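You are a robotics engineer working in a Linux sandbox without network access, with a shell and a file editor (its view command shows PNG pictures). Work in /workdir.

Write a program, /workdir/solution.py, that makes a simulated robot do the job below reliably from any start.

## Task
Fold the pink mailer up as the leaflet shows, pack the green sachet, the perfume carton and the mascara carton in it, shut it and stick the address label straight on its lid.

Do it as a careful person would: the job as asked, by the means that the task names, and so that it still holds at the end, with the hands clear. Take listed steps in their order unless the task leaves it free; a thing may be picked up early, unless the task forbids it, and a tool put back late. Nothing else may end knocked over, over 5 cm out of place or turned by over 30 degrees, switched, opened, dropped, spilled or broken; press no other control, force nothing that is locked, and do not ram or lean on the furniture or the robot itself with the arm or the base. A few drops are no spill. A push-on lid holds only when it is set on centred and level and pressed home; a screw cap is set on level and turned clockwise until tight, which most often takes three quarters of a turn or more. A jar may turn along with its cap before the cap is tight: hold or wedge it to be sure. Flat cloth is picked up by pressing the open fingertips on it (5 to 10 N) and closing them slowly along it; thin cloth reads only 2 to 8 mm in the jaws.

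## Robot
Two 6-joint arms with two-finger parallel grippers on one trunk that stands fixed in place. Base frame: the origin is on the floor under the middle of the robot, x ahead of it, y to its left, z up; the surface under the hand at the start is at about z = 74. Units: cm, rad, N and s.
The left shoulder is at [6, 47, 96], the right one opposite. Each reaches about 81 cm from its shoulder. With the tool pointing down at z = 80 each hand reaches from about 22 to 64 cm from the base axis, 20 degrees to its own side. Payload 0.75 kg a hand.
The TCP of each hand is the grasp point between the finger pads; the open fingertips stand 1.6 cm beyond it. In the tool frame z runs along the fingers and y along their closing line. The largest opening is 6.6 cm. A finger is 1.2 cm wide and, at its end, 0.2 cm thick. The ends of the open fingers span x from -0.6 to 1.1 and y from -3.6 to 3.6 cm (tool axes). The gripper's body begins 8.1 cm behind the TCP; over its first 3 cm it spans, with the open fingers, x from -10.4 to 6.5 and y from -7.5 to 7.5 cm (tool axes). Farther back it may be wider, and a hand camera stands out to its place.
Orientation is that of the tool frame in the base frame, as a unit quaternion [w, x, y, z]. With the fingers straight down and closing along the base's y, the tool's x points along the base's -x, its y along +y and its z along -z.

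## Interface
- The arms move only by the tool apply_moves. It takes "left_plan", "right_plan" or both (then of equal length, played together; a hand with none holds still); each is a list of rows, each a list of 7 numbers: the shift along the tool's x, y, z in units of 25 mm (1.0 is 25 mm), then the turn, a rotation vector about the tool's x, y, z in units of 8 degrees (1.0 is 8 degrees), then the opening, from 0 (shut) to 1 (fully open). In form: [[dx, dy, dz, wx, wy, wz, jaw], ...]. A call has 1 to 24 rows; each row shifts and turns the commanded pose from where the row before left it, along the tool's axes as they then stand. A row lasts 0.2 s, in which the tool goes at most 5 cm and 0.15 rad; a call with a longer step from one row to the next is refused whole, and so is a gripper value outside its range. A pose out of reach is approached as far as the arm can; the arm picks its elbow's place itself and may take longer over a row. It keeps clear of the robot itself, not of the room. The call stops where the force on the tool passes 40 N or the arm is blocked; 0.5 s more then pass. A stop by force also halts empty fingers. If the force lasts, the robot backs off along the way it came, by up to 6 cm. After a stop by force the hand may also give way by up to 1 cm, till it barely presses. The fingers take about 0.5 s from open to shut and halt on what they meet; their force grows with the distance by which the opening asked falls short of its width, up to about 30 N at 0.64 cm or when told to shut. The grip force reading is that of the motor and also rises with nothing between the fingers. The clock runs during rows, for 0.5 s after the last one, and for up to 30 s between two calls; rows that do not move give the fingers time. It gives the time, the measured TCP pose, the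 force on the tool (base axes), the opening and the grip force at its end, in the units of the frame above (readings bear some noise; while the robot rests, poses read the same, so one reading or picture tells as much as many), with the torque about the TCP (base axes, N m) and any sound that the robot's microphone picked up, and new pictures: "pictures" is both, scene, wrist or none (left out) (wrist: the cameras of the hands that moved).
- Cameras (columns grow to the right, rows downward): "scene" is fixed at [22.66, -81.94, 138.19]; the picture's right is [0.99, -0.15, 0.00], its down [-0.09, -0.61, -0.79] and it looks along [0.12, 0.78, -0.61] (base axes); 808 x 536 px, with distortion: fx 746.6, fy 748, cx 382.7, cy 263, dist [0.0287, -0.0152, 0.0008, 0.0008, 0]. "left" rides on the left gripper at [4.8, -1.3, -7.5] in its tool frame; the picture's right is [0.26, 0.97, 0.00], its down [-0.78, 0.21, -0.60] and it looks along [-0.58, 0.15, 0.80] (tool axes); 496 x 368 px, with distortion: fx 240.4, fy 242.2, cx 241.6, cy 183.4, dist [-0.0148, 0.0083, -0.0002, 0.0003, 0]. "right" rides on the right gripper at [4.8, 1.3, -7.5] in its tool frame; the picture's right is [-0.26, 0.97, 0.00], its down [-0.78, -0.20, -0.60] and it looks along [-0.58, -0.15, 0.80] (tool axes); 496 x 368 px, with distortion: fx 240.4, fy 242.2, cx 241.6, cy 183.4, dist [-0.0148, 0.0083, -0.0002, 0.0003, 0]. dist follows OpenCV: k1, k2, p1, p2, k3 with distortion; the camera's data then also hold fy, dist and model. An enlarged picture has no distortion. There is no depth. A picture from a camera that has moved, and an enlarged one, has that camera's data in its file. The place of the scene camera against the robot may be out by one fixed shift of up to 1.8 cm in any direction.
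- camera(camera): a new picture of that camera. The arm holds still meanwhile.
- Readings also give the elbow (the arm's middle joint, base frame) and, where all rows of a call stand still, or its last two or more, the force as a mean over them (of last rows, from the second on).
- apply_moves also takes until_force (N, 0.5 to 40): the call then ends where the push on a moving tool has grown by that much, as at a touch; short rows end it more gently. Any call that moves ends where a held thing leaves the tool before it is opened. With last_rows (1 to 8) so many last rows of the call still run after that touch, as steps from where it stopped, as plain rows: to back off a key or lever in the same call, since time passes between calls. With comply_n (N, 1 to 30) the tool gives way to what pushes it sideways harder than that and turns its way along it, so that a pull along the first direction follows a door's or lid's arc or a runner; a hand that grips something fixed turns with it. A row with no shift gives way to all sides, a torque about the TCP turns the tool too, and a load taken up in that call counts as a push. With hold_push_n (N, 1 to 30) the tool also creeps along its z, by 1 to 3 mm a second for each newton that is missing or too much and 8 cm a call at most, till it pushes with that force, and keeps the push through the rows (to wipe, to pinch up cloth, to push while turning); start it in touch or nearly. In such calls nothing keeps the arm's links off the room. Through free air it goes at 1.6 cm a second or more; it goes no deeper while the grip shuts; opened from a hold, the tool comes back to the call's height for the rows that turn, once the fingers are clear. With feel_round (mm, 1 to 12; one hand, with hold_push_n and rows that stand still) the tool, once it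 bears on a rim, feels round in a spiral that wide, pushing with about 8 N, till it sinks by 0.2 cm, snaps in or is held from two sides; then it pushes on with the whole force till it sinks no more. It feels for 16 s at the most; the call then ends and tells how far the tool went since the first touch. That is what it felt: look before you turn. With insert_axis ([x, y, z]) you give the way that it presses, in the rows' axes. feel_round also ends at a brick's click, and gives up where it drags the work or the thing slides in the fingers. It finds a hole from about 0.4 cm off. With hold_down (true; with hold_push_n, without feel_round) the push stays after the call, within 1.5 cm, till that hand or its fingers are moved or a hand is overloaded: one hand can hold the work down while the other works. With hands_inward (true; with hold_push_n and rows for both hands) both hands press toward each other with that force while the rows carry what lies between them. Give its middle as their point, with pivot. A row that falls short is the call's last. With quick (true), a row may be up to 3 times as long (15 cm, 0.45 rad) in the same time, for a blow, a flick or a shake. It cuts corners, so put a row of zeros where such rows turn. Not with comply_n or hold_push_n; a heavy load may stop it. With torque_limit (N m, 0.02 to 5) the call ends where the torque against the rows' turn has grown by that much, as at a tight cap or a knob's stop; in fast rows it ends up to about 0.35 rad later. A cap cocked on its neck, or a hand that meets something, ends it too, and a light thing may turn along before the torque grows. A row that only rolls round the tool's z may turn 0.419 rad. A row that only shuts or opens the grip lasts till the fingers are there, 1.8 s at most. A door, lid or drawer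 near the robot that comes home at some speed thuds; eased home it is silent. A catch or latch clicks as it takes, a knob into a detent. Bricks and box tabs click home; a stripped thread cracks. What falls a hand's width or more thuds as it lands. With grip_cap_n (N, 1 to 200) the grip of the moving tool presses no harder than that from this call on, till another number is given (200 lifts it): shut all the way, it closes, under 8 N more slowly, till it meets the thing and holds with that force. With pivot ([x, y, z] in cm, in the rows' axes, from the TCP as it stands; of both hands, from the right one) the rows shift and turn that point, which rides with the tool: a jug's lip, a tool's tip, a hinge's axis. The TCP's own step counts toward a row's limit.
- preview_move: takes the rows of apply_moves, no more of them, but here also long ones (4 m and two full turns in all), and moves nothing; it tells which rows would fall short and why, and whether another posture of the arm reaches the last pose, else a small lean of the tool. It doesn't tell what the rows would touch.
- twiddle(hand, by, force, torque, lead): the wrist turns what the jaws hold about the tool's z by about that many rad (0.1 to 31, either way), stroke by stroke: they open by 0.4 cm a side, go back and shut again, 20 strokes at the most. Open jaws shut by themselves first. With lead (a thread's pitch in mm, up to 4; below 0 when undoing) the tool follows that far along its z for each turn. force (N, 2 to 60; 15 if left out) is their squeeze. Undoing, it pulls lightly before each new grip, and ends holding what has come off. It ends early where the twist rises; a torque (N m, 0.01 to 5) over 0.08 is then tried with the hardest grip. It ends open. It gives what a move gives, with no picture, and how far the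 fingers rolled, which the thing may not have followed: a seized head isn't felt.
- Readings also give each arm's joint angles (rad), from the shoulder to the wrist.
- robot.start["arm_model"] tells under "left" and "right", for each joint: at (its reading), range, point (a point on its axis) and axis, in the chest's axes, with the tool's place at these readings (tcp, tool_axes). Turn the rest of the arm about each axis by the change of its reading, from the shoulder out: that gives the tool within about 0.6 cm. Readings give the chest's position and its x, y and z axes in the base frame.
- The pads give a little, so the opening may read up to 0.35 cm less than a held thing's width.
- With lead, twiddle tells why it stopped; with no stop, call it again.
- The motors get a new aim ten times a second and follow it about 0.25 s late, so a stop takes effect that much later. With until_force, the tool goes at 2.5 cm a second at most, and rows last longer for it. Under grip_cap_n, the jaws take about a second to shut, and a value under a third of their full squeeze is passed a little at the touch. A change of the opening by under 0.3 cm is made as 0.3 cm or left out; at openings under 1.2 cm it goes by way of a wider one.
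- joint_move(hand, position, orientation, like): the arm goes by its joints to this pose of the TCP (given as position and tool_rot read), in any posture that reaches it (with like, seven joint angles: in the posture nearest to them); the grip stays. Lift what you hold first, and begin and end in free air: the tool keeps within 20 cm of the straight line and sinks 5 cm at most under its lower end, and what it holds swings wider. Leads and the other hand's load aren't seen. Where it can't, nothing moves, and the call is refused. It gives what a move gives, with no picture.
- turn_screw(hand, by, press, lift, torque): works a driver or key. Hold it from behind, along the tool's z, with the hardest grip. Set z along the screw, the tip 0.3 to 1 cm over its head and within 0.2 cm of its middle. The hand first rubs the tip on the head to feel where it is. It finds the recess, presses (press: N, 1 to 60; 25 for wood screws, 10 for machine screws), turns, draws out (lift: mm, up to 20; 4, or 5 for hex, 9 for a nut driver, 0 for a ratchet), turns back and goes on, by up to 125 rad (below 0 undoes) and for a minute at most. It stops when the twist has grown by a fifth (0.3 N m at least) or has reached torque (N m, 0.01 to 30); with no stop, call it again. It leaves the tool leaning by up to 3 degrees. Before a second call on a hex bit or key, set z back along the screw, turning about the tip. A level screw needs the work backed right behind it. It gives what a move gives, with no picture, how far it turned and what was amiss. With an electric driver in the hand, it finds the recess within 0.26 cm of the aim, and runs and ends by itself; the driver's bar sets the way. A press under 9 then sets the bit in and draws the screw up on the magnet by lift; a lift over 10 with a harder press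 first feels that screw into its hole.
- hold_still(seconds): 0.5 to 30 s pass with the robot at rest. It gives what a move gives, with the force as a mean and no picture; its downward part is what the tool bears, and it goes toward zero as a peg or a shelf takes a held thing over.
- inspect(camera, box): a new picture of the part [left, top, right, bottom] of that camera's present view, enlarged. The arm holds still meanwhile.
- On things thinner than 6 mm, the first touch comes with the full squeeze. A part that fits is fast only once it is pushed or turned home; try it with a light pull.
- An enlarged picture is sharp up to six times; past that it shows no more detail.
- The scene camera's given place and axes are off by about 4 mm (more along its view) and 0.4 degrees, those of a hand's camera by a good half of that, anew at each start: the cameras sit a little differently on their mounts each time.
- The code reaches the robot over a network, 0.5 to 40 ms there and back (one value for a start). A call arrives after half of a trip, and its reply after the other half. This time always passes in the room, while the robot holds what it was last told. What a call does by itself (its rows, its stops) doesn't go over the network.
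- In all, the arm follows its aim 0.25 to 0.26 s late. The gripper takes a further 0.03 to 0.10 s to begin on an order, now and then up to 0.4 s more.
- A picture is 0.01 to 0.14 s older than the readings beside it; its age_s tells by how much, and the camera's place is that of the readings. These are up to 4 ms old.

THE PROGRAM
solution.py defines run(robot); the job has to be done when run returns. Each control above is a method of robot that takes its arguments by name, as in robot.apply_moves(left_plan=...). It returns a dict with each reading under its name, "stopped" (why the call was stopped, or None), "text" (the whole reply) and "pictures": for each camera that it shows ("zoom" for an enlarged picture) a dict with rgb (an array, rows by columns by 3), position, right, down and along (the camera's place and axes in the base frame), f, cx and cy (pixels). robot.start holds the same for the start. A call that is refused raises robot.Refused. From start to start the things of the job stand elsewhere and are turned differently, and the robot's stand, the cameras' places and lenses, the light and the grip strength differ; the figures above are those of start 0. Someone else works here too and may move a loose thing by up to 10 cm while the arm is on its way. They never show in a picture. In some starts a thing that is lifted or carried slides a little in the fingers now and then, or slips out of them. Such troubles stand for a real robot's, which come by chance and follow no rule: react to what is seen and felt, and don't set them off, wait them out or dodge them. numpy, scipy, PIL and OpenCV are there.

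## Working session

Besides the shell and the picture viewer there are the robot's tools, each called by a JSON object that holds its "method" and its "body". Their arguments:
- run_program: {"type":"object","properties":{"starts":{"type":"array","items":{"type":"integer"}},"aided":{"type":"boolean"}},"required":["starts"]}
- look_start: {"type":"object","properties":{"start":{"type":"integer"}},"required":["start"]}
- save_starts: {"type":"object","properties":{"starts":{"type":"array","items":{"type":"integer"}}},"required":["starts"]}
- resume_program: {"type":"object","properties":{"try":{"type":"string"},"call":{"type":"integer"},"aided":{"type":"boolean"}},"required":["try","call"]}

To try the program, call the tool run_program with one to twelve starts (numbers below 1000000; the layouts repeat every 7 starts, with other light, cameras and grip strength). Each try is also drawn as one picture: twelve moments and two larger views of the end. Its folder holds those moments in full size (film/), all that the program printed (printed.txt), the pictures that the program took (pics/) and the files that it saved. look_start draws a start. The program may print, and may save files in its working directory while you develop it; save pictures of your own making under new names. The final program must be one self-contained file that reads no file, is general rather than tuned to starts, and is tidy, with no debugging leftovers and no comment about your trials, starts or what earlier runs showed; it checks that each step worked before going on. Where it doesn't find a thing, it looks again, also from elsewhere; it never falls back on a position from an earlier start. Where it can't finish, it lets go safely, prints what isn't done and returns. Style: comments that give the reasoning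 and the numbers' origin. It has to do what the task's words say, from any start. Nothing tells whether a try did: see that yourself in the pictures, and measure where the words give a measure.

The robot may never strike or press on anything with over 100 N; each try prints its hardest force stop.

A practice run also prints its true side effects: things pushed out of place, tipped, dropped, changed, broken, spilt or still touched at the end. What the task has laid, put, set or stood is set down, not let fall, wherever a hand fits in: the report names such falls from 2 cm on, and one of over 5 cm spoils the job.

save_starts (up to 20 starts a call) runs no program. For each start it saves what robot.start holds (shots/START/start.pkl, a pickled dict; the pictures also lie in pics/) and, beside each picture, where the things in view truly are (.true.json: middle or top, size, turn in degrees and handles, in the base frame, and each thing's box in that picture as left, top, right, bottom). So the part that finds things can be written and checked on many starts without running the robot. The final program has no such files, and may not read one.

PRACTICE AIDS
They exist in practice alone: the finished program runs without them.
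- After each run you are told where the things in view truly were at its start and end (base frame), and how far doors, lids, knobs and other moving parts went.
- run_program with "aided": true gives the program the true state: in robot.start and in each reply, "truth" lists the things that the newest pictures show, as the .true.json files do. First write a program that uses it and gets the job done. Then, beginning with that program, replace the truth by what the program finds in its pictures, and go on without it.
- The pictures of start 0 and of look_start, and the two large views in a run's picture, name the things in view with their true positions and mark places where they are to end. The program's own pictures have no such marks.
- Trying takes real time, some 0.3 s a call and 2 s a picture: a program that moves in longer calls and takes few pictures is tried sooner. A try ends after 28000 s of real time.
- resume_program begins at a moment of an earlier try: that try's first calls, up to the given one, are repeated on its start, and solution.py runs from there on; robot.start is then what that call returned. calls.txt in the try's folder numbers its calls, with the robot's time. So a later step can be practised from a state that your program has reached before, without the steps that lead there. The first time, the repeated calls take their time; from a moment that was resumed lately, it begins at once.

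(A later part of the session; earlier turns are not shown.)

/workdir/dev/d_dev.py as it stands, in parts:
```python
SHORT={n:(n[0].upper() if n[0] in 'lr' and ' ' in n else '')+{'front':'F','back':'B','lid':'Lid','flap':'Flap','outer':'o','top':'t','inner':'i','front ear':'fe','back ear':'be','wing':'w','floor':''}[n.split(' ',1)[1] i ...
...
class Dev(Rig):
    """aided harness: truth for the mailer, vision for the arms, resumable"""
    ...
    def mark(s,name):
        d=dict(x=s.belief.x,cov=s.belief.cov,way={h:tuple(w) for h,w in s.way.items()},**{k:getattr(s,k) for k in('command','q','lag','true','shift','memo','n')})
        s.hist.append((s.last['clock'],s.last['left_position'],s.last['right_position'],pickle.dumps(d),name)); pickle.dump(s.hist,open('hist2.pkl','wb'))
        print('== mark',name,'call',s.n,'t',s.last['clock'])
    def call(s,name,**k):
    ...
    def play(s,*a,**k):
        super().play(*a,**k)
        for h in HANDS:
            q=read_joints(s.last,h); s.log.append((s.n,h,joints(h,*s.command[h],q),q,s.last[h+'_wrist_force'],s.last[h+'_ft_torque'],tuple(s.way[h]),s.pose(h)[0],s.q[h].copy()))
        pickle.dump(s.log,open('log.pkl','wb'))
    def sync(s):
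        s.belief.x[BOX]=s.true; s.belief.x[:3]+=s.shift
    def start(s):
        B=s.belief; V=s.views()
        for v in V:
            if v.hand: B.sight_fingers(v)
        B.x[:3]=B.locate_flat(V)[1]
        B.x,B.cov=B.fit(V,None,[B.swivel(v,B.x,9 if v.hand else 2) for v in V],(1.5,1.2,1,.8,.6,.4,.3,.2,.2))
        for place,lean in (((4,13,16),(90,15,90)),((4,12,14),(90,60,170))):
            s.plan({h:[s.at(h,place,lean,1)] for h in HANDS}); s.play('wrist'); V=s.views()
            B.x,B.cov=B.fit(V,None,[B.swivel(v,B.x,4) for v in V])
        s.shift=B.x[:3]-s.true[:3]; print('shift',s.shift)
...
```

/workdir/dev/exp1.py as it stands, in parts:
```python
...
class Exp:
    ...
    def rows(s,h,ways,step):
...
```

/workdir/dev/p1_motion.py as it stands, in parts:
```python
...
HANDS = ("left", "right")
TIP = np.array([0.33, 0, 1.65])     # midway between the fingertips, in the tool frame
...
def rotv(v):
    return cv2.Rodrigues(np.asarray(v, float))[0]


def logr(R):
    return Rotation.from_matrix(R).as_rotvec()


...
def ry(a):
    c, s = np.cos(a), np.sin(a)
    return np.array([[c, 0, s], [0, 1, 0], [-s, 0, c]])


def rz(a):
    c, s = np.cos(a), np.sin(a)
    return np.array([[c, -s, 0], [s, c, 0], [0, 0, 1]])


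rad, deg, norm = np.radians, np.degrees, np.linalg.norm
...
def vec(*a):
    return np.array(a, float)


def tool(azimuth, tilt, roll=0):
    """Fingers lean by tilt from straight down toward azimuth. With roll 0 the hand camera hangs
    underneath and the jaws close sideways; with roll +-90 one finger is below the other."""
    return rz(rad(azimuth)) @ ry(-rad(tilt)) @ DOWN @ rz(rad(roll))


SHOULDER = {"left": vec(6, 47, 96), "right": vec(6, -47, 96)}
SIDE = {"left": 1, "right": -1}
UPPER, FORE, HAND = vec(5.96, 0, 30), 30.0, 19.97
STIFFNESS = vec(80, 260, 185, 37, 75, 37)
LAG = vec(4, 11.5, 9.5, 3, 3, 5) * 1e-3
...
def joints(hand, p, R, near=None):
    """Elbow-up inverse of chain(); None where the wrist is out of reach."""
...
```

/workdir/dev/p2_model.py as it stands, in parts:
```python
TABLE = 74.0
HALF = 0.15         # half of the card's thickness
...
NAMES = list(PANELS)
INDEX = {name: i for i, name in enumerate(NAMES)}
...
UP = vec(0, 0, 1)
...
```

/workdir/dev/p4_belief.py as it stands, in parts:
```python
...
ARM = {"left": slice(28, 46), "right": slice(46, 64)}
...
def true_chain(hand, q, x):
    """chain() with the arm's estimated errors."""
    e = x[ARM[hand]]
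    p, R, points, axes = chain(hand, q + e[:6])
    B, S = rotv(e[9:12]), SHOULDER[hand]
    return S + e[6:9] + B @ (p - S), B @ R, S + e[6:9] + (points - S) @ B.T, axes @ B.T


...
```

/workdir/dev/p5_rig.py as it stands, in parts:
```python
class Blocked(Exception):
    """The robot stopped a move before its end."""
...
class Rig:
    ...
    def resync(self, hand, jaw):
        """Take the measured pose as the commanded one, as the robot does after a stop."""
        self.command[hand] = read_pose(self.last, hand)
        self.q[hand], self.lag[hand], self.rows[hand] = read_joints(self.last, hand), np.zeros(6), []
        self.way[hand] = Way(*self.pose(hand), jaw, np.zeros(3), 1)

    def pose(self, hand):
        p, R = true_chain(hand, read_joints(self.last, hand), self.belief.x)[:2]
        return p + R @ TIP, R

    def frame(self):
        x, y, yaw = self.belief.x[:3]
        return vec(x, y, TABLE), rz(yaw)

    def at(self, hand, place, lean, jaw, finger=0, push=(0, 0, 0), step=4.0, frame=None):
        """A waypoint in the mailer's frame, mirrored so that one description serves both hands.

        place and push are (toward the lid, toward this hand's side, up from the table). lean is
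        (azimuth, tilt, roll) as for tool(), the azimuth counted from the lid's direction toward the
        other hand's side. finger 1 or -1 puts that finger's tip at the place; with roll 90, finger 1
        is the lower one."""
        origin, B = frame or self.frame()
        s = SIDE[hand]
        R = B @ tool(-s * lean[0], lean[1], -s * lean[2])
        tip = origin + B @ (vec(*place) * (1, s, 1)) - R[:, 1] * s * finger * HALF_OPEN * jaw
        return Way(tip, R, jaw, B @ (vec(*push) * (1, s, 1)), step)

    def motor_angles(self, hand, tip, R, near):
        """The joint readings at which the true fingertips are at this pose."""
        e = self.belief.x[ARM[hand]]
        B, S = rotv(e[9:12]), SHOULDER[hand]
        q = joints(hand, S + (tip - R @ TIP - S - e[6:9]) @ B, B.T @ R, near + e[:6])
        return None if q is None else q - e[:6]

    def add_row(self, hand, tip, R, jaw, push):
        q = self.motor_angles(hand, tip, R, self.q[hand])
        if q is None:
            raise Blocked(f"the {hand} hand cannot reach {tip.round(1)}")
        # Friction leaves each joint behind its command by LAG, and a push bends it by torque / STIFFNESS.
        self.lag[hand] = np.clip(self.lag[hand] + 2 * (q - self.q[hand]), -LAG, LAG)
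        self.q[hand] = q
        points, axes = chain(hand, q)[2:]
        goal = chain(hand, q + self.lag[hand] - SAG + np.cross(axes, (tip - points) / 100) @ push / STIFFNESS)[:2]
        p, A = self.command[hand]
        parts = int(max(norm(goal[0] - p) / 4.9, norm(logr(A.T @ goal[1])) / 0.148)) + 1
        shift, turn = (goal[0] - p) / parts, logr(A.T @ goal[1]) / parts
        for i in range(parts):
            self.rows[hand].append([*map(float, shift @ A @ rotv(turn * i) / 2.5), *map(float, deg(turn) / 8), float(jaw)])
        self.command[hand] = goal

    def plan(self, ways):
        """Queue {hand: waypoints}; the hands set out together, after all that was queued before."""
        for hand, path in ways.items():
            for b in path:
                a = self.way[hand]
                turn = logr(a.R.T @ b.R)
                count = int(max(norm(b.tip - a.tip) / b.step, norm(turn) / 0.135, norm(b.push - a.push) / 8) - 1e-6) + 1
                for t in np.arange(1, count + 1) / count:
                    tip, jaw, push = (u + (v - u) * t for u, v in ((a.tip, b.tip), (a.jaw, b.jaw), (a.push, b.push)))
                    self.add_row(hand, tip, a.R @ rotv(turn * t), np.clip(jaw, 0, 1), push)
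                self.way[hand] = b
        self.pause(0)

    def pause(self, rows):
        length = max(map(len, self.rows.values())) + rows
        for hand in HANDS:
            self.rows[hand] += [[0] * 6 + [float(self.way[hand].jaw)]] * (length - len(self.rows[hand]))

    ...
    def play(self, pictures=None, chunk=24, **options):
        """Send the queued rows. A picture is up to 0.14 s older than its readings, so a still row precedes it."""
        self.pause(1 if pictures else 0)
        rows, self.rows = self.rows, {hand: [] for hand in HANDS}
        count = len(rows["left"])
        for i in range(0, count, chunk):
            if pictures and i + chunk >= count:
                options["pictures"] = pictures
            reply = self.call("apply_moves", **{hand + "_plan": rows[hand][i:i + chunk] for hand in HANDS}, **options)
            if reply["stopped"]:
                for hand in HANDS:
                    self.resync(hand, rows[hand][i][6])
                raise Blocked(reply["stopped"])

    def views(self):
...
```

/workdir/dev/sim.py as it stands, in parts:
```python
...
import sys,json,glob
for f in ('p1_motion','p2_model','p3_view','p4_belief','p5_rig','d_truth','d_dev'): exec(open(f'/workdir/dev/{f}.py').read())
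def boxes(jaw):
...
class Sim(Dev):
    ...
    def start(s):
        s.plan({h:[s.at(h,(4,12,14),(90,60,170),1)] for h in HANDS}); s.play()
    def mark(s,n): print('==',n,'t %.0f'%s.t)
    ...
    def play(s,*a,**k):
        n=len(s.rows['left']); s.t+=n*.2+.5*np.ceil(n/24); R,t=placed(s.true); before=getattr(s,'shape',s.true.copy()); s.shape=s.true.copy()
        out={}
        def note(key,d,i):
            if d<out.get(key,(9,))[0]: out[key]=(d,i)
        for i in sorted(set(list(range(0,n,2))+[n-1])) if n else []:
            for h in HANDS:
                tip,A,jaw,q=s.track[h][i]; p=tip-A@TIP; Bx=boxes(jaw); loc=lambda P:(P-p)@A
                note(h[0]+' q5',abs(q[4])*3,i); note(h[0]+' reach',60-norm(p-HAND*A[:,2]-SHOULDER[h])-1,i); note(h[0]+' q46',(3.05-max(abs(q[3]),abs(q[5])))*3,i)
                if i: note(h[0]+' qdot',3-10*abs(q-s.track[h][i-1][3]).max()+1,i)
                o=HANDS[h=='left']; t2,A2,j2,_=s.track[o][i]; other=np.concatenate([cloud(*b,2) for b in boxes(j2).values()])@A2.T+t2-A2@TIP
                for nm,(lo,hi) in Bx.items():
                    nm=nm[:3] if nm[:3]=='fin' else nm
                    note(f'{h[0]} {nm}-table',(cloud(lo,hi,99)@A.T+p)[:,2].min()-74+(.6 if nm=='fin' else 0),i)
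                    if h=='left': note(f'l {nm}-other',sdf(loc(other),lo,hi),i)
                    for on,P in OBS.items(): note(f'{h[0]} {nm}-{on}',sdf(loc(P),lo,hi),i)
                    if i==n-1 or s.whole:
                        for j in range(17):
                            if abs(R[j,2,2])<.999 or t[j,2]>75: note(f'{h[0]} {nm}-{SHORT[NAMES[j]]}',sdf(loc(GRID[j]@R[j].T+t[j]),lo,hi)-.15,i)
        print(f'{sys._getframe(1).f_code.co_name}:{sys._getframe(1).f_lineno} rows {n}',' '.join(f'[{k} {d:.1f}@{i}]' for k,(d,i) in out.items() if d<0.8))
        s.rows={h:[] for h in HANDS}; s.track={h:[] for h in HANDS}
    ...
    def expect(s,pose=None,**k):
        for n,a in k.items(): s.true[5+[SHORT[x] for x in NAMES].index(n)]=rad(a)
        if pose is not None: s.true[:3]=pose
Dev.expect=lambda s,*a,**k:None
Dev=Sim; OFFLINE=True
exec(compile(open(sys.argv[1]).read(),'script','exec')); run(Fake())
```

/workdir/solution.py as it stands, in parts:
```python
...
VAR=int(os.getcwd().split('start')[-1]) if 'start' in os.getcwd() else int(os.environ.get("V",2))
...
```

```bash
cd /workdir/dev
cat > p6_fold.py <<'E'


BENCH = vec(37.3, 1.0, 0.0)     # x, y, yaw at which both arms reach every panel and clear the stand
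OTHER = {"left": "right", "right": "left"}
ramp = np.interp


def both(rig, *place, **options):
    return {hand: [rig.at(hand, *place, **options)] for hand in HANDS}


def press(rig, hand, place, lean, force, jaw=0, above=3.0):
    """Waypoints that bring a hand down on the card, to hold it to the table."""
    return [rig.at(hand, (*place, above), lean, jaw), rig.at(hand, (*place, 0.7), lean, jaw, step=2),
            rig.at(hand, (*place, 0.3), lean, jaw, push=(0, 0, -force), step=1)]


def rise(rig, hand, height):
    way = rig.way[hand]
    return [way._replace(tip=way.tip + UP * z, push=np.zeros(3), step=step) for z, step in ((1, 1), (height, 3))]


def swing(hinge, radius, angle, behind=0.0):
    """Distance out and height of a point on a panel raised by angle, or behind its outer face."""
    c, s = np.cos(rad(angle)), np.sin(rad(angle))
    return hinge + radius * c + behind * s, HALF + radius * s - behind * c


def square_up(rig):
    lean, place = (90, 25, 90), (2, 8)
    start = rig.belief.x[:3].copy()
    rig.plan({hand: press(rig, hand, place, (90 + SIDE[hand] * deg(start[2]), 25, 90), 10) for hand in HANDS})
    steps = int(max(norm((BENCH - start)[:2]), 8 * abs(start[2] - BENCH[2])) / 1.2) + 1
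    for t in np.arange(1, steps + 1) / steps:
        x, y, yaw = start + (BENCH - start) * t
        for hand in HANDS:
            way = rig.way[hand]
            tip = rig.at(hand, (*place, 0.3), lean, 0, frame=(vec(x, y, TABLE), rz(yaw))).tip
            drag = 2.5 * (tip - way.tip) / norm(tip - way.tip)
            rig.queue(hand, [way._replace(tip=tip, push=drag - 10 * UP, step=1.5)])
    rig.pause(2)
    rig.plan({hand: rise(rig, hand, 5) for hand in HANDS})
    rig.expect(pose=BENCH)
    rig.look()


def pry_push(angle, force):
    return force * ramp(angle, (0, 3, 6, 20, 30, 45), (0.8, 0.8, 1, 1, 0.85, 0.65)), ramp(angle, (0, 10, 20, 45), (1, 1, -1, -2))


def pry_pair(rig, name, u, hinge, length, lean, force, top=45):
    edge = hinge + length
    rig.plan(both(rig, (u, edge + 1, 4), lean, 1, 1))
    rig.look()
    rig.plan(both(rig, (u, edge + 1, 0.4), lean, 1, 1, step=2))
    rig.plan(both(rig, (u, edge + 0.6, 0.05), lean, 1, 1, push=(0, 0, -2), step=1))
    rig.plan(both(rig, (u, edge, 0.05), lean, 1, 1, push=(0, -0.75 * force, -2), step=0.3))
    rig.pause(1)
    for angle in (3, 6, 9, 12, 16, 20, 30, top):
        v, z = swing(hinge, length, angle)
        inward, up = pry_push(angle, force)
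        rig.plan(both(rig, (u, v, z - HALF), lean, 1, 1, push=(0, -inward, up), step=0.5))
    rig.play()
    rig.plan(both(rig, (u, v + 1.5, z + 1.5), lean, 1, 1, step=1.5))
    rig.expect(**{name: 20})
    rig.look()


FRONT_LEAN = (0, 12, -90)


def pry_front(rig, force=12):
    hand, holder, v, hold = "left", "right", 3, (90, 35, 90)
    rig.plan({hand: [rig.at(hand, (-4, 8, 10), (45, 10, 0), 1), rig.at(hand, (-12.9, v, 4), FRONT_LEAN, 1, -1)],
              holder: [rig.at(holder, (4, -v, 5), hold, 0)]})
    rig.look()
    rig.plan({hand: [rig.at(hand, (-12.9, v, 0.4), FRONT_LEAN, 1, -1, step=2),
                     rig.at(hand, (-12.5, v, 0.05), FRONT_LEAN, 1, -1, push=(0, 0, -2), step=1)],
              holder: press(rig, holder, (4, -v), hold, 14)[1:]})
    for angle in (-1, 2, 4, 6, 9, 12, 16, 20, 27):
        out, z = swing(5.66, 6.24, max(angle, 0))
        inward, up = pry_push(angle, force) if angle > 0 else (0.85 * force, -2)
        rig.plan({hand: [rig.at(hand, (-out, v, max(z - HALF, 0.05)), FRONT_LEAN, 1, -1, push=(inward, 0, up), step=0.4)],
                  holder: [rig.at(holder, (4, -v, 0.3), hold, 0, push=(3 - inward, 0, -16))]})
        rig.pause(angle < 0)
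    rig.play()
    rig.plan({hand: [rig.at(hand, (-12.3, v, 4.5), FRONT_LEAN, 1, -1, step=1.5)], holder: rise(rig, holder, 3)})
    rig.expect(front=6)
    rig.look()


def raise_back(rig):
    hand, holder, hold, spot, radius = "left", "right", (10, 45, -90), (-2, -3), 10.8
    u = 5.66 + radius

    def lean(angle):
        return 90, ramp(angle, (0, 40, 100, 145), (56, 62, 62, 52)), ramp(angle, (0, 90, 145), (90, 5, -35))

    def at(angle, step=1.8, force=3.0):
        out, z = swing(5.66, radius, angle, ramp(angle, (10, 35), (-0.5, 0.2)))
        push = force * vec(-np.sin(rad(angle)), 0, np.cos(rad(angle)))
        return rig.at(hand, (out, ramp(angle, (12, 40), (9.4, 7)), z), lean(angle), 1, 1, push=push, step=step)

    rig.plan({hand: [rig.at(hand, (u, 16, 5), lean(0), 1, 1), rig.at(hand, (u, 14.5, 0.6), lean(0), 1, 1, step=2)],
              holder: rise(rig, holder, 4) + [rig.at(holder, (5, 8, 8), (40, 10, 0), 0), rig.at(holder, (0, 3, 8), (10, 15, -90), 0)]
              + press(rig, holder, spot, hold, 20)})
    rig.plan({hand: [rig.at(hand, (u, v, z), lean(0), 1, 1, push=(0, 0, up), step=0.8)
                     for v, z, up in ((14, 0.1, -1), (12.7, 0.1, -1), (12.5, 1.3, 2), (11.8, 2.5, 2), (9.4, 0.8, 2))]})
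    rig.expect(wing=34)
    rig.play()
    for angles in ((12, 25, 40), (60, 80), (100, 112, 122)):
        rig.plan({hand: [at(a) for a in angles]})
        rig.expect(back=angles[-1])
        rig.play()
    rig.plan({holder: [rise(rig, holder, 1)[0], rig.at(holder, (-6, -2, 2.5), hold, 0), rig.at(holder, (-8, 20, 6), (10, 25, -90), 0)]})
    rig.play()
    for angles, force in (((130, 138), 3), ((146,), 6)):
        rig.plan({hand: [at(a, 1, force) for a in angles]})
        rig.expect(back=angles[-1])
        rig.play()
    rig.look()
    rig.call("hold_still", seconds=6)
    rig.plan({hand: [at(a, 3, 0) for a in (130, 110, 90, 72)]})
    out, z = swing(5.66, radius, 72)
    rig.plan({hand: [rig.at(hand, (out, 17, z + 2), lean(72), 1, 1)]})
    rig.expect(back=82, wing=25)
    rig.look()
E
python - <<'E'
s=open('p5_rig.py').read()
s=s.replace('''        for hand, path in ways.items():
            for b in path:
                a = self.way[hand]
                turn = logr(a.R.T @ b.R)
                count = int(max(norm(b.tip - a.tip) / b.step, norm(turn) / 0.135, norm(b.push - a.push) / 8) - 1e-6) + 1
                for t in np.arange(1, count + 1) / count:
                    tip, jaw, push = (u + (v - u) * t for u, v in ((a.tip, b.tip), (a.jaw, b.jaw), (a.push, b.push)))
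                    self.add_row(hand, tip, a.R @ rotv(turn * t), np.clip(jaw, 0, 1), push)
                self.way[hand] = b
        self.pause(0)
''','''        for hand, path in ways.items():
            self.queue(hand, path)
        self.pause(0)
''').replace('''    def plan(self, ways):''','''    def queue(self, hand, path):
        for b in path:
            a = self.way[hand]
            turn = logr(a.R.T @ b.R)
            count = int(max(norm(b.tip - a.tip) / b.step, norm(turn) / 0.135, norm(b.push - a.push) / 8) - 1e-6) + 1
            for t in np.arange(1, count + 1) / count:
                tip, jaw, push = (u + (v - u) * t for u, v in ((a.tip, b.tip), (a.jaw, b.jaw), (a.push, b.push)))
                self.add_row(hand, tip, a.R @ rotv(turn * t), np.clip(jaw, 0, 1), push)
            self.way[hand] = b

    def plan(self, ways):''')
open('p5_rig.py','w').write(s)
s=open('d_dev.py').read()
s+='''    def expect(s,pose=None,**k): pass
    pics='both'
    def look(s):
        s.play(s.pics); s.sync()
'''
open('d_dev.py','w').write(s)
s=open('sim.py').read()
s=s.replace("'p5_rig','d_truth'","'p5_rig','p6_fold','d_truth'").replace("exec(open(f'/workdir/dev/{f}.py').read())","exec(compile(open(f'/workdir/dev/{f}.py').read(),f,'exec'))")
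s=s.replace("""        for n,a in k.items(): s.true[5+[SHORT[x] for x in NAMES].index(n)]=rad(a)
""","""        for n,a in k.items():
            n=n.replace('_',' ')
            for m in ([n] if n in INDEX else [h+' '+n for h in HANDS]): s.true[5+INDEX[m]]=rad(a)
""").replace("Dev.expect=lambda s,*a,**k:None\n","")
s=s.replace("print(f'{sys._getframe(1).f_code.co_name}:{sys._getframe(1).f_lineno} rows {n}'","fr=sys._getframe(1); fr=fr.f_back if fr.f_code.co_name=='look' else fr\n        print(f'{fr.f_code.co_name}:{fr.f_lineno} rows {n}'")
open('sim.py','w').write(s)
E
cat > mk.sh <<'E'
#!/bin/bash
# dev build: parts + aided harness + script
cd /workdir/dev; cat p1_motion.py p2_model.py p3_view.py p4_belief.py p5_rig.py p6_fold.py d_truth.py d_dev.py > ../solution.py
echo "OFFLINE=False; VAR=int(os.getcwd().split('start')[-1])" >> ../solution.py; cat "$@" >> ../solution.py
E
sed -i 's/^Dev=Sim; OFFLINE=True/Dev=Sim; OFFLINE=True; VAR=int(os.environ.get("V",2))/' sim.py
cat > s1.py <<'E'
def run(robot):
    b=Dev(robot); b.start(); b.mark('cal')
    for i in range(2):
        if norm((b.belief.x[:3]-BENCH)*(1,1,20))>.8: square_up(b)
    b.mark('square')
    pry_front(b); b.mark('front1')
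    pry_pair(b,'wing',17.8,8.18,5.37,(85,25,90),12); b.mark('wings')
    raise_back(b); b.mark('back')
E
python sim.py s1.py 37,-1.5,5; python sim.py s1.py 34.6,-5.7,33 | head -3;  python sim.py s1.py 36,3.9,-33 | head -3
```

```text
start:24 rows 14 
== cal t 3
square_up:44 rows 26 
== square t 10
pry_front:76 rows 14 
pry_front:86 rows 19 
pry_front:89 rows 4 
== front1 t 18
pry_pair:54 rows 13 
pry_pair:63 rows 17 
pry_pair:66 rows 2 
== wings t 26
raise_back:110 rows 37 [l fin-table 0.8@26] [l fin-Lw 0.2@36]
raise_back:114 rows 6 [l fin-Lid 0.2@5] [l fin-Lw -0.1@5]
raise_back:114 rows 6 [l fin-Lid 0.2@5] [l fin-Lw 0.2@5]
raise_back:114 rows 7 [l q46 0.8@6] [r rail-Lid 0.7@6]
raise_back:116 rows 11 [l q46 0.8@0] [r rail-stand 0.0@4]
raise_back:120 rows 4 [l q46 -0.0@3] [l fin-Lw 0.8@3]
raise_back:120 rows 2 [l q46 -0.4@1] [l fin-Lw 0.4@1]
raise_back:121 rows 0 
raise_back:127 rows 12 [l q46 -0.0@0]
== back t 48
start:24 rows 16 [l q46 -0.4@15] [l qdot -1.2@12]
== cal t 4
square_up:44 rows 34 [l q46 0.1@0]
start:24 rows 16 [r q46 0.0@15] [r qdot -0.7@14]
== cal t 4
square_up:44 rows 33 [r q46 0.5@0]
```

```bash
cd /workdir/dev; cat > t9.py <<'E'
exec(open('p1_motion.py').read())
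np.set_printoptions(precision=0, suppress=True, linewidth=170)
for place in((37,9,80),(30,8,77),(48,8,80)):
  print(place)
  for az,tilt in((0,0),(90,15),(90,30),(90,45),(90,60),(70,60),(110,60),(60,20),(30,20),(0,20),(0,45),(20,60),(135,20),(180,15)):
    R=tool(-az,tilt,0); q=joints('left',vec(*place)-R@TIP,R)
    print('  ',az,tilt,None if q is None else deg(q))
E
python t9.py; python - <<'E'
import pickle
s=pickle.load(open('/workdir/shots/2/start.pkl','rb'))
for j in s['arm_model']['left']['joints']: print(j['range'])
E
```

```text
(37, 9, 80)
   0 0 [-50.  38.  81.   0.  61. -50.]
   90 15 [-47.  31.  94. -15.  44.  53.]
   90 30 [-42.  29. 105. -43.  33.  82.]
   90 45 [-37.  30. 112. -79.  35. 121.]
   90 60 [ -32.   35.  116. -102.   49.  147.]
   70 60 [ -40.   31.  126. -139.   41.  163.]
   110 60 [-29.  41. 101. -77.  62. 136.]
   60 20 [-49.  28. 103.  -7.  30.  16.]
   30 20 [-54.  28. 102.  15.  33. -36.]
   0 20 [-58.  32.  95.  24.  45. -74.]
   0 45 [ -67.   33.  106.   68.   45. -120.]
   20 60 [ -67.   33.  121.  116.   45. -153.]
   135 20 [-42.  38.  83. -23.  62. 104.]
   180 15 [-46.  44.  70. -11.  76. 137.]
(30, 8, 77)
   0 0 [-58.  35.  92.   0.  52. -58.]
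   90 15 [-55.  30. 105. -16.  34.  48.]
   90 30 [-50.  28. 115. -56.  23.  90.]
   90 45 [ -45.   30.  123. -103.   31.  140.]
   90 60 [ -40.   36.  126. -120.   50.  163.]
   70 60 [ -51.   34.  134. -158.   49.  175.]
   110 60 [-35.  40. 113. -89.  57. 149.]
   60 20 [-58.  27. 112.  -2.  21.   3.]
   30 20 [-63.  28. 109.  24.  28. -53.]
   0 20 [-67.  32. 102.  28.  41. -87.]
   0 45 [ -77.   36.  108.   67.   48. -130.]
   20 60 [ -79.   37.  122.  109.   51. -158.]
   135 20 [-50.  35.  96. -26.  50. 103.]
   180 15 [-53.  41.  84. -13.  65. 133.]
(48, 8, 80)
   0 0 [-43.  56.  46.   0.  78. -43.]
   90 15 [-39.  47.  65. -14.  59.  57.]
   90 30 [-34.  43.  77. -34.  47.  77.]
   90 45 [-30.  43.  85. -61.  45. 103.]
   90 60 [-26.  46.  90. -84.  52. 127.]
   70 60 [ -31.   40.  104. -114.   37.  141.]
   110 60 [-24.  56.  69. -66.  71. 119.]
   60 20 [-41.  41.  77. -10.  43.  25.]
   30 20 [-45.  41.  78.   7.  42. -19.]
   0 20 [-48.  44.  71.  19.  53. -58.]
   0 45 [ -55.   41.   88.   64.   41. -102.]
   20 60 [ -53.   39.  106.  123.   34. -146.]
   135 20 [-36.  58.  44. -20.  82. 103.]
   180 15 NoneTraceback (most recent call last):
  File "<stdin>", line 3, in <module>
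KeyError: 'joints'
```

```bash
cd /workdir/dev; python - <<'E'
s=open('p5_rig.py').read()
a=s.index('    def motor_angles'); b=s.index("        # Friction leaves")
s=s[:a]+'''    def motor_angles(self, hand, tip, R):
        """The joint readings at which the true fingertips are at this pose."""
        e = self.belief.x[ARM[hand]]
        B, S = rotv(e[9:12]), SHOULDER[hand]
        q = joints(hand, S + (tip - R @ TIP - S - e[6:9]) @ B, B.T @ R)
        if q is None:
            raise Blocked(f"the {hand} hand cannot reach {tip.round(1)}")
        q -= e[:6]
        q[[3, 5]] = np.clip(q[[3, 5]], -WRIST_RANGE, WRIST_RANGE)
        return q

    def add_row(self, hand, tip, R, jaw, push):
        q = self.motor_angles(hand, tip, R)
'''+s[b:]
a=s.index('    def queue'); b=s.index("    def plan")
s=s[:a]+'''    def queue(self, hand, path):
        """The tips go in straight lines. The tool turns as the joints would, which keeps the wrist in its range."""
        for b in path:
            a = self.way[hand]
            start, end = self.motor_angles(hand, a.tip, a.R), self.motor_angles(hand, b.tip, b.R)

            def axes(t):
                return true_chain(hand, start + (end - start) * t, self.belief.x)[1]

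            turn = max(6 * norm(logr(axes(t / 6).T @ axes((t + 1) / 6))) for t in range(6))
            count = int(max(norm(b.tip - a.tip) / b.step, turn / 0.135, abs(end - start).max() / 0.25, norm(b.push - a.push) / 8) - 1e-6) + 1
            for t in np.arange(1, count + 1) / count:
                tip, jaw, push = (u + (v - u) * t for u, v in ((a.tip, b.tip), (a.jaw, b.jaw), (a.push, b.push)))
                self.add_row(hand, tip, axes(t), np.clip(jaw, 0, 1), push)
            self.way[hand] = b

'''+s[b:]
open('p5_rig.py','w').write(s)
s=open('p1_motion.py').read()
s=s.replace("STIFFNESS =","WRIST_RANGE = 3.03\nSTIFFNESS =")
open('p1_motion.py','w').write(s)
s=open('p6_fold.py').read()
s=s.replace("ramp(angle, (0, 90, 145), (90, 5, -35))","ramp(angle, (0, 90, 145), (270, 185, 145))")
a=s.index('def raise_back')
s=s[:a]+s[a:].replace("lean(angle), 1, 1","lean(angle), 1, -1").replace("lean(0), 1, 1","lean(0), 1, -1").replace("lean(72), 1, 1","lean(72), 1, -1")
s=s.replace("rig.at(holder, (-6, -2, 2.5), hold, 0), rig.at(holder, (-8, 20, 6), (10, 25, -90), 0)","rig.at(holder, (-4.5, -1, 2.5), (10, 42, -90), 0), rig.at(holder, (-6, 20, 5), (10, 35, -90), 0)")
s=s.replace("rise(rig, holder, 4) + [rig.at(holder, (5, 8, 8), (40, 10, 0), 0), rig.at(holder, (0, 3, 8), (10, 15, -90), 0)]","rise(rig, holder, 4) + [rig.at(holder, (0, 3, 8), (10, 25, -90), 0)]")
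s=s.replace("rig.plan({hand: [rig.at(hand, (u, 16, 5), lean(0), 1, -1)","rig.plan({hand: [rig.at(hand, (u, 15, 12), (90, 40, 130), 1), rig.at(hand, (u, 16, 9), lean(0), 1, -1)")
s=s.replace("rig.plan({hand: [rig.at(hand, (-4, 8, 10), (45, 10, 0), 1), rig.at","rig.plan({hand: [rig.at(hand, (-6, 6, 10), FRONT_LEAN, 1), rig.at")
open('p6_fold.py','w').write(s)
s=open('d_dev.py').read()
s=s.replace("""        for place,lean in (((4,13,16),(90,15,90)),((4,12,14),(90,60,170))):
            s.plan({h:[s.at(h,place,lean,1)] for h in HANDS})""","""        for place,lean in (((4,13,16),(90,15,90)),((4,12,14),(90,60,170))):
            s.plan({h:[s.at(h,place,lean,1,frame=(s.frame()[0],np.eye(3)))] for h in HANDS})""")
open('d_dev.py','w').write(s)
s=open('sim.py').read()
s=s.replace("s.at(h,(4,12,14),(90,60,170),1)]","s.at(h,(4,12,14),(90,60,170),1,frame=(s.frame()[0],np.eye(3)))]").replace("(3.05-max(abs(q[3]),abs(q[5])))*3","(3.03-max(abs(q[3]),abs(q[5])))*6")
open('sim.py','w').write(s)
E
python sim.py s1.py 37,-1.5,5; python sim.py s1.py 34.6,-5.7,33 | head -3;  python sim.py s1.py 36,3.9,-33 | head -3
```

```text
start:24 rows 16 
== cal t 4
square_up:44 rows 25 
== square t 10
pry_front:76 rows 16 [l rail-other 0.4@2] [l brkt-other 0.8@6]
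pry_front:86 rows 19 
pry_front:89 rows 4 
== front1 t 19
pry_pair:54 rows 14 
pry_pair:63 rows 17 
pry_pair:66 rows 2 
== wings t 27
raise_back:110 rows 41 [l fin-table 0.8@30] [l fin-Lw 0.2@40]
raise_back:114 rows 6 [l fin-Lid 0.2@5] [l fin-Lw -0.1@5]
raise_back:114 rows 6 [l fin-Lid 0.2@5] [l fin-Lw 0.2@5]
raise_back:114 rows 7 [r rail-Lid 0.7@6]
raise_back:116 rows 10 [r rail-stand 0.5@8]
raise_back:120 rows 4 [l fin-Lw 0.8@3]
raise_back:120 rows 2 [l fin-Lw 0.4@1]
raise_back:121 rows 0 
raise_back:127 rows 12 
== back t 49
start:24 rows 16 
== cal t 4
square_up:44 rows 31 
start:24 rows 16 
== cal t 4
square_up:44 rows 30 
```

```bash
cd /workdir/dev; python - <<'E'
s=open('p6_fold.py').read()
s=s.replace("holder: [rig.at(holder, (4, -v, 5), hold, 0)]})\n","holder: [rig.at(holder, (4, 9, 6), hold, 0)]})\n    rig.plan({holder: [rig.at(holder, (4, -v, 4), hold, 0)]})\n")
s=s.replace("(-6, 20, 5), (10, 35, -90)","(-4.5, 20, 5), (10, 38, -90)")
open('p6_fold.py','w').write(s)
E
python sim.py s1.py 37,-1.5,5 | grep pry_f; ./mk.sh s1.py; python - <<'E'
import json
for k in range(7):
    t=json.load(open(f'/workdir/shots/{k}/pics/000_scene.true.json')) if False else None
import glob
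for k in range(7):
    f=glob.glob(f'/workdir/shots/{k}/**/*scene*.true.json',recursive=True)[0]
    T=json.load(open(f)); T=T if isinstance(T,list) else T['things']
    print(k,[(t['name'][:9],t['centre'][:2],t['yaw']) for t in T if t['name'] in('pink mailer','sample block','address label')])
E
```

```text
pry_front:77 rows 20 
pry_front:87 rows 18 
pry_front:90 rows 4 
0 [('pink mail', [34.6, -5.7], -59.0), ('address l', [35.7, 37.3], -73.0), ('sample bl', [37.7, -35.3], -89.0)]
1 [('pink mail', [35.0, -4.4], -60.0), ('address l', [39.2, 38.8], -110.0), ('sample bl', [40.2, -32.4], -91.0)]
2 [('pink mail', [37.0, -1.5], -85.0), ('address l', [38.8, 37.5], -105.0)]
3 [('pink mail', [35.9, -0.2], -84.0), ('address l', [39.7, 38.1], -116.0), ('sample bl', [42.8, -33.3], -103.0)]
4 [('pink mail', [35.2, 2.4], -67.0), ('address l', [34.3, 39.5], -99.0), ('sample bl', [40.7, -34.5], -75.0)]
5 [('pink mail', [36.6, 3.9], -123.0), ('address l', [43.8, 37.4], -104.0), ('sample bl', [38.0, -32.7], -95.0)]
6 [('pink mail', [35.6, 2.9], -103.0), ('address l', [35.5, 40.6], -120.0), ('sample bl', [39.1, -34.5], -79.0)]
```

{"method": "run_program", "body": {"starts": [0,5], "aided": true}}

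```text
start 0: the program crashed; ended at 28 s after 10 calls; force stops 1, the hardest at 53 N; side effects: none; picture: runs/025_start0/film.png
truly, at the start (base frame, cm): pink mailer middle [34.6, -5.7, 74.1], turned -59.0 degrees; green sachet middle [45.7, -35.1, 78.4], turned -89.0 degrees; pink mailer inside top [35.0, -5.5, 74.3], turned -59.0 degrees; perfume carton middle [38.2, -35.3, 77.2], turned -86.0 degrees; mascara carton middle [30.7, -35.4, 77.2], turned -80.0 degrees; address label middle [35.7, 37.3, 81.5], turned -73.0 degrees; pink mailer back wall middle [42.2, -1.2, 74.1], turned to -0.0 degrees (shut 90.0, open 0.0); pink mailer left back ear middle [36.2, 8.6, 74.1], turned to 0.0 degrees (shut 90.0, open 0.0); pink mailer left outer wall middle [28.2, 5.1, 74.1], turned to -0.0 degrees (shut 90.0, open 0.0); pink mailer left wall top middle [26.4, 8.0, 74.1], turned to 0.0 degrees (shut 90.0, open 0.0); sample block middle [37.7, -35.3, 75.2], turned -89.0 degrees; pink mailer front wall middle [27.1, -10.2, 74.1], turned to 0.0 degrees (shut 90.0, open 0.0); pink mailer left front ear middle [21.3, -0.3, 74.1], turned to -0.0 degrees (shut 90.0, open 0.0); pink mailer lid middle [49.6, 3.3, 74.1], turned to -0.0 degrees (shut 90.0, open 0.0); pink mailer left inner wall middle [24.7, 11.0, 74.1], turned to 0.0 degrees (shut 90.0, open 0.0); pink mailer left lid wing middle [44.2, 12.3, 74.1], turned to 0.0 degrees (shut 90.0, open 0.0)
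truly, at the end (base frame, cm): pink mailer middle [36.6, 0.6, 74.2], turned -83.0 degrees; green sachet middle [45.7, -35.1, 78.4], turned -89.0 degrees; pink mailer inside top [37.0, 0.6, 74.3], turned -83.0 degrees; perfume carton middle [38.2, -35.3, 77.2], turned -86.0 degrees; mascara carton middle [30.7, -35.4, 77.2], turned -80.0 degrees; address label middle [35.7, 37.3, 81.5], turned -73.0 degrees; pink mailer left lid wing middle [52.8, 13.0, 74.2], turned to 0.1 degrees (shut 90.0, open 0.0); pink mailer right lid wing middle [55.2, -7.9, 74.2], turned to 0.0 degrees (shut 90.0, open 0.0); pink mailer right back ear middle [46.6, -9.9, 74.2], turned to 0.1 degrees (shut 90.0, open 0.0); pink mailer lid middle [54.0, 2.6, 74.2], turned to 0.0 degrees (shut 90.0, open 0.0); pink mailer tuck flap middle [62.2, 3.5, 74.2], turned to 0.0 degrees (shut 90.0, open 0.0); pink mailer back wall middle [45.4, 1.6, 74.2], turned to 0.0 degrees (shut 90.0, open 0.0); pink mailer right outer wall middle [38.1, -11.9, 74.2], turned to 0.0 degrees (shut 90.0, open 0.0); pink mailer right wall top middle [38.5, -15.3, 74.2], turned to 0.0 degrees (shut 90.0, open 0.0); pink mailer right inner wall middle [38.9, -18.7, 74.2], turned to 0.0 degrees (shut 90.0, open 0.0); mailer leaflet middle [78.8, 6.8, 87.3], turned -80.0 degrees
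truly, parts that move: pink mailer back wall turns from 90 (shut) to 0 (open) degrees: -0 at the start, -0 to -0 on the way, 0 at the end; pink mailer left back ear turns from 90 (shut) to 0 (open) degrees: 0 at the start, 0 to 0.1 on the way, 0.1 at the end; pink mailer left outer wall turns from 90 (shut) to 0 (open) degrees: -0 at the start, -0 to -0 on the way, -0 at the end; pink mailer left wall top turns from 90 (shut) to 0 (open) degrees: 0 at the start, 0 to 0 on the way, 0 at the end; pink mailer front wall turns from 90 (shut) to 0 (open) degrees: 0 at the start, 0 to 0.2 on the way, 0.2 at the end; pink mailer left front ear turns from 90 (shut) to 0 (open) degrees: -0 at the start, -0 to -0 on the way, 0 at the end; pink mailer lid turns from 90 (shut) to 0 (open) degrees: -0 at the start, -0 to -0 on the way, 0 at the end; pink mailer left inner wall turns from 90 (shut) to 0 (open) degrees: 0 at the start, 0 to 0 on the way, 0 at the end
1 2.5 l 9.9 9.3 16.0 F 2 -9 -1 w6.6; r -3.3 13.3 15.8 F -7 0 0 w6.6;  | 34.6 -5.7 30.9
2 5.9 l 9.5 8.5 14.2 F 3 -6 -3 w6.6; r -2.7 12.3 13.8 F 2 0 2 w6.6;  | 34.6 -5.7 30.9
shift [ 0.24 -0.19 -0.01]
== mark cal call 2 t 5.9
3 11.5 l 11.4 11.0 0.2 F -5 6 7 w0.0; r 3.6 4.7 0.1 F -7 8 14 w0.0;  | 36.2 -0.8 16.9
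4 13.2 l 11.5 10.6 5.4 F 1 1 -4 w0.0; r 3.3 3.1 5.3 F 3 -1 -3 w0.0;  | 36.1 -0.6 16.3
5 17.2 l 5.8 8.6 5.5 F 0 0 -3 w0.0; r 0.9 7.1 4.9 F 0 1 -4 w0.0;  | 36.6 0.6 6.5
== mark square call 5 t 17.2
6 21.7 l -9.6 3.1 5.0 F -1 7 2 w6.6; r 3.9 -2.9 3.7 F -7 5 2 w0.0;  | 36.6 0.6 6.6
  !! ["left hand out of reach, approached as far as the arm can: row 2 (row 2: the arm would meet the robot's body; short by 0.6 cm and 0.0 rad)"]
7 22.7 l -9.6 3.0 1.9 F -0 -1 1 w6.6; r 4.0 -3.1 0.5 F -6 5 2 w0.0;  | 36.6 0.6 6.6
  !! ["left hand out of reach, approached as far as the arm can: row 1 (row 1: the arm would meet the robot's body; short by 3.0 cm and 0.035 rad)"]
8 23.4 l -9.5 2.9 1.9 F 0 -1 2 w6.6; r 4.6 -2.9 1.0 F -0 -0 -4 w0.0;  | 36.6 0.6 6.5
== mark front1 call 8 t 23.4
9 26.8 l 17.4 11.3 1.1 F -6 4 2 w6.6; r 19.3 12.2 4.0 F -13 5 1 w6.6;  | 36.6 0.6 6.5
  !! ['stopped in row 3 (left hand): the force on the tool passed its limit at 53 N (the readings are from after the stop); the commanded pose is now the measured one']
10 27.9 l 17.5 11.3 1.2 F -1 0 5 w6.6; r 19.0 12.2 1.3 F 14 -5 -4 w6.6;  | 36.6 0.6 6.5
Traceback (most recent call last):
  File "solution.py", line 814, in run
    pry_pair(b,'wing',17.8,8.18,5.37,(85,25,90),12); b.mark('wings')
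    ~~~~~~~~^^^^^^^^^^^^^^^^^^^^^^^^^^^^^^^^^^^^^^^
  File "solution.py", line 657, in pry_pair
    rig.play()
    ~~~~~~~~^^
  File "solution.py", line 786, in play
    super().play(*a,**k)
    ~~~~~~~~~~~~^^^^^^^^
  File "solution.py", line 590, in play
    raise Blocked(reply["stopped"])
<run_path>.Blocked: stopped in row 3 (left hand): the force on the tool passed its limit at 53 N (the readings are from after the stop); the commanded pose is now the measured one

start 5: the program crashed; ended at 28 s after 9 calls; force stops 0; side effects: swap box left side is still touched; picture: runs/025_start5/film.png
truly, at the start (base frame, cm): pink mailer middle [36.6, 3.9, 74.1], turned -123.0 degrees; green sachet middle [45.9, -33.4, 78.4], turned -95.0 degrees; pink mailer inside top [36.9, 3.7, 74.3], turned -123.0 degrees; perfume carton middle [38.5, -32.7, 77.2], turned -92.0 degrees; mascara carton middle [31.0, -32.0, 77.2], turned -86.0 degrees; address label middle [43.8, 37.4, 81.5], turned -104.0 degrees; sample block middle [38.0, -32.7, 75.2], turned -95.0 degrees; pink mailer front wall middle [29.2, 8.6, 74.1], turned to 0.0 degrees (shut 90.0, open 0.0); pink mailer right lid wing middle [45.7, -14.4, 74.1], turned to 0.0 degrees (shut 90.0, open 0.0); pink mailer right front ear middle [23.1, -1.2, 74.1], turned to -0.0 degrees (shut 90.0, open 0.0); pink mailer right back ear middle [37.7, -10.5, 74.1], turned to 0.0 degrees (shut 90.0, open 0.0); pink mailer left front ear middle [35.5, 18.2, 74.1], turned to -0.0 degrees (shut 90.0, open 0.0); pink mailer right outer wall middle [29.9, -6.7, 74.1], turned to -0.0 degrees (shut 90.0, open 0.0); pink mailer left outer wall middle [43.3, 14.4, 74.1], turned to -0.0 degrees (shut 90.0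, open 0.0); pink mailer right wall top middle [28.0, -9.6, 74.1], turned to 0.0 degrees (shut 90.0, open 0.0); pink mailer right inner wall middle [26.1, -12.5, 74.1], turned to 0.0 degrees (shut 90.0, open 0.0)
truly, at the end (base frame, cm): pink mailer middle [48.2, 2.6, 74.2], turned -111.0 degrees; green sachet middle [45.9, -33.4, 78.4], turned -95.0 degrees; perfume carton middle [38.5, -32.7, 77.2], turned -92.0 degrees; mascara carton middle [31.0, -32.0, 77.2], turned -86.0 degrees; address label middle [43.8, 37.4, 81.5], turned -104.0 degrees; pink mailer left outer wall middle [52.6, 14.3, 74.1], turned to -0.0 degrees (shut 90.0, open 0.0); pink mailer left back ear middle [60.3, 10.3, 74.2], turned to 0.2 degrees (shut 90.0, open 0.0); pink mailer right back ear middle [52.2, -11.2, 74.2], turned to 0.1 degrees (shut 90.0, open 0.0); pink mailer right lid wing middle [60.8, -13.4, 74.2], turned to 0.1 degrees (shut 90.0, open 0.0); pink mailer left wall top middle [53.8, 17.6, 74.1], turned to 0.3 degrees (shut 90.0, open 0.0); pink mailer left inner wall middle [55.0, 20.8, 74.2], turned to 0.1 degrees (shut 90.0, open 0.0); pink mailer back wall middle [56.4, -0.5, 74.2], turned to 0.0 degrees (shut 90.0, open 0.0); pink mailer left front ear middle [44.1, 16.4, 74.2], turned to 0.1 degrees (shut 90.0, open 0.0); pink mailer left lid wing middle [68.2, 6.3, 74.2], turned to 0.1 degrees (shut 90.0, open 0.0); pink mailer lid middle [64.5, -3.5, 74.2], turned to 0.0 degrees (shut 90.0, open 0.0); pink mailer right outer wall middle [43.8, -9.1, 74.2], turned to -0.0 degrees (shut 90.0, open 0.0)
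truly, parts that move: pink mailer front wall turns from 90 (shut) to 0 (open) degrees: 0 at the start, 0 to 0.2 on the way, 0.2 at the end; pink mailer right lid wing turns from 90 (shut) to 0 (open) degrees: 0 at the start, 0 to 0.1 on the way, 0.1 at the end; pink mailer right front ear turns from 90 (shut) to 0 (open) degrees: -0 at the start, -0 to -0 on the way, 0 at the end; pink mailer right back ear turns from 90 (shut) to 0 (open) degrees: 0 at the start, 0 to 0.1 on the way, 0.1 at the end; pink mailer left front ear turns from 90 (shut) to 0 (open) degrees: -0 at the start, -0 to 0.1 on the way, 0.1 at the end; pink mailer right outer wall turns from 90 (shut) to 0 (open) degrees: -0 at the start, -0 to -0 on the way, -0 at the end; pink mailer left outer wall turns from 90 (shut) to 0 (open) degrees: -0 at the start, -0 to 0.1 on the way, -0 at the end; pink mailer right wall top turns from 90 (shut) to 0 (open) degrees: 0 at the start, 0 to 0 on the way, -0 at the end
1 2.9 l -3.5 13.1 16.0 F 1 -0 3 w6.6; r 10.4 8.9 15.8 F -2 7 0 w6.6;  | 36.6 3.9 -32.6
2 6.4 l -3.3 12.0 13.6 F 5 1 -4 w6.6; r 10.0 8.1 13.8 F 3 -4 -3 w6.6;  | 36.6 3.9 -32.6
shift [-0.1  -0.03  0.  ]
== mark cal call 2 t 6.4
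3 11.9 l -0.8 5.9 0.2 F 6 2 4 w0.0; r 7.3 7.6 0.3 F -6 5 13 w0.0;  | 37.2 2.2 -14.3
4 13.7 l -1.0 5.6 5.0 F -0 0 -4 w0.0; r 8.5 7.7 5.2 F 0 -3 -4 w0.0;  | 37.2 2.1 -12.8
5 17.3 l 0.2 7.1 5.0 F 4 -1 -4 w0.0; r 4.6 8.7 5.0 F -0 1 -5 w0.0;  | 37.2 1.4 -5.1
== mark square call 5 t 17.3
6 22.2 l -9.7 3.0 4.7 F -2 5 1 w6.6; r 4.0 -3.1 4.0 F -5 5 2 w0.0;  | 37.2 1.4 -5.2
  !! ["left hand out of reach, approached as far as the arm can: row 2 (row 2: the arm would meet the robot's body; short by 0.5 cm and 0.0 rad)"]
7 23.2 l -9.7 2.9 1.6 F 1 -2 2 w6.6; r 3.9 -3.1 0.8 F -6 5 3 w0.0;  | 37.2 1.4 -5.2
  !! ["left hand out of reach, approached as far as the arm can: row 1 (row 1: the arm would meet the robot's body; short by 2.7 cm and 0.035 rad)"]
8 24.0 l -9.7 2.9 1.6 F 1 -1 3 w6.6; r 5.0 -2.8 1.0 F 1 -0 -3 w0.0;  | 37.2 1.4 -5.2
== mark front1 call 8 t 24.0
9 27.6 l 16.8 9.8 1.5 F -13 3 10 w6.5; r 19.8 11.9 4.3 F -6 5 2 w6.6;  | 48.2 2.6 -20.7
Traceback (most recent call last):
  File "solution.py", line 814, in run
    pry_pair(b,'wing',17.8,8.18,5.37,(85,25,90),12); b.mark('wings')
    ~~~~~~~~^^^^^^^^^^^^^^^^^^^^^^^^^^^^^^^^^^^^^^^
  File "solution.py", line 649, in pry_pair
    rig.plan(both(rig, (u, edge + 1, 0.4), lean, 1, 1, step=2))
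    ~~~~~~~~^^^^^^^^^^^^^^^^^^^^^^^^^^^^^^^^^^^^^^^^^^^^^^^^^^^
  File "solution.py", line 565, in plan
    self.queue(hand, path)
    ~~~~~~~~~~^^^^^^^^^^^^
  File "solution.py", line 550, in queue
    start, end = self.motor_angles(hand, a.tip, a.R), self.motor_angles(hand, b.tip, b.R)
                                                      ~~~~~~~~~~~~~~~~~^^^^^^^^^^^^^^^^^^
  File "solution.py", line 527, in motor_angles
    raise Blocked(f"the {hand} hand cannot reach {tip.round(1)}")
<run_path>.Blocked: the left hand cannot reach [69.   7.1 75.8]
```

```bash
cd /workdir/dev
python - <<'E'
s=open('p5_rig.py').read()
s=s.replace("R = B @ tool(-s * lean[0], lean[1], -s * lean[2])","R = B @ ry(-rad(sum(lean[3:]))) @ tool(-s * lean[0], lean[1], -s * lean[2])")
s=s.replace('''            if reply["stopped"]:
                for hand in HANDS:
                    self.resync(hand, rows[hand][i][6])
                raise Blocked(reply["stopped"])
''','''            if reply["stopped"] or "out of reach" in reply["text"]:
                for hand in HANDS:
                    self.resync(hand, rows[hand][i][6])
                raise Blocked(reply["stopped"] or "a pose was out of reach")
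''')
open('p5_rig.py','w').write(s)
s=open('p6_fold.py').read()
s=s.replace("vec(37.3, 1.0, 0.0)","vec(38.5, 1.0, 0.0)").replace("lean, place = (90, 25, 90), (2, 8)","lean, place = (90, 25, 90), (3, 13)")
s=s.replace("25, 90), 10) for hand","25, 90), 14) for hand").replace("8 * abs(start[2] - BENCH[2])) / 1.2)","13 * abs(start[2] - BENCH[2])) / 1.5)")
s=s.replace("drag = 2.5 *","drag = 6 *").replace("push=drag - 10 * UP, step=1.5","push=drag - 14 * UP, step=2")
s=s.replace("FRONT_LEAN = (0, 12, -90)","FRONT_LEAN = (0, 5, -90)").replace("-12.9, v","-12.7, v").replace("(-12.5, v, 0.05)","(-12.4, v, 0.05)")
open('p6_fold.py','w').write(s)
E
sed -i "s/17.8,8.18,5.37,(85,25,90),12/17.6,8.18,5.37,(90,25,90,10),12/; s/range(2)/range(3)/" s1.py;  python sim.py s1.py 37,-1.5,5;  python sim.py s1.py 34.6,-5.7,33 | head -3;  python sim.py s1.py 36,3.9,-33 | head -3; ./mk.sh s1.py
```

```text
start:24 rows 16 
== cal t 4
square_up:44 rows 24 
== square t 9
pry_front:77 rows 20 
pry_front:87 rows 18 [l rail-other 0.3@8]
pry_front:90 rows 4 
== front1 t 19
pry_pair:54 rows 12 
pry_pair:63 rows 17 
pry_pair:66 rows 2 
== wings t 27
raise_back:111 rows 42 [l fin-table 0.8@32] [l fin-Lw 0.2@41]
raise_back:115 rows 6 [l fin-Lid 0.2@5] [l fin-Lw -0.1@5]
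raise_back:115 rows 6 [l fin-Lid 0.2@5] [l fin-Lw 0.2@5]
raise_back:115 rows 7 [r rail-Lid 0.7@6]
raise_back:117 rows 10 
raise_back:121 rows 4 [l fin-Lw 0.8@3]
raise_back:121 rows 2 [l fin-Lw 0.4@1]
raise_back:122 rows 0 
raise_back:128 rows 12 
== back t 49
start:24 rows 16 
== cal t 4
square_up:44 rows 34 
start:24 rows 16 
== cal t 4
square_up:44 rows 32 
```

```bash
cd /workdir/dev; python - <<'E'
s=open('p6_fold.py').read()
a=s.index('def pry_front'); b=s.index('def raise_back')
t=s[a:b].replace("(90, 35, 90)","(90, 55, 90)").replace("(4, -v","(3, -v").replace("(4, 9, 6)","(3, 9, 6)")
open('p6_fold.py','w').write(s[:a]+t+s[b:])
E
python sim.py s1.py 37,-1.5,5 | grep pry_; ./mk.sh s1.py
```

```text
pry_front:77 rows 20 
pry_front:87 rows 18 [r rail-table -0.6@4]
pry_front:90 rows 4 [r rail-table -0.3@0]
pry_pair:54 rows 12 
pry_pair:63 rows 17 
pry_pair:66 rows 2 
```

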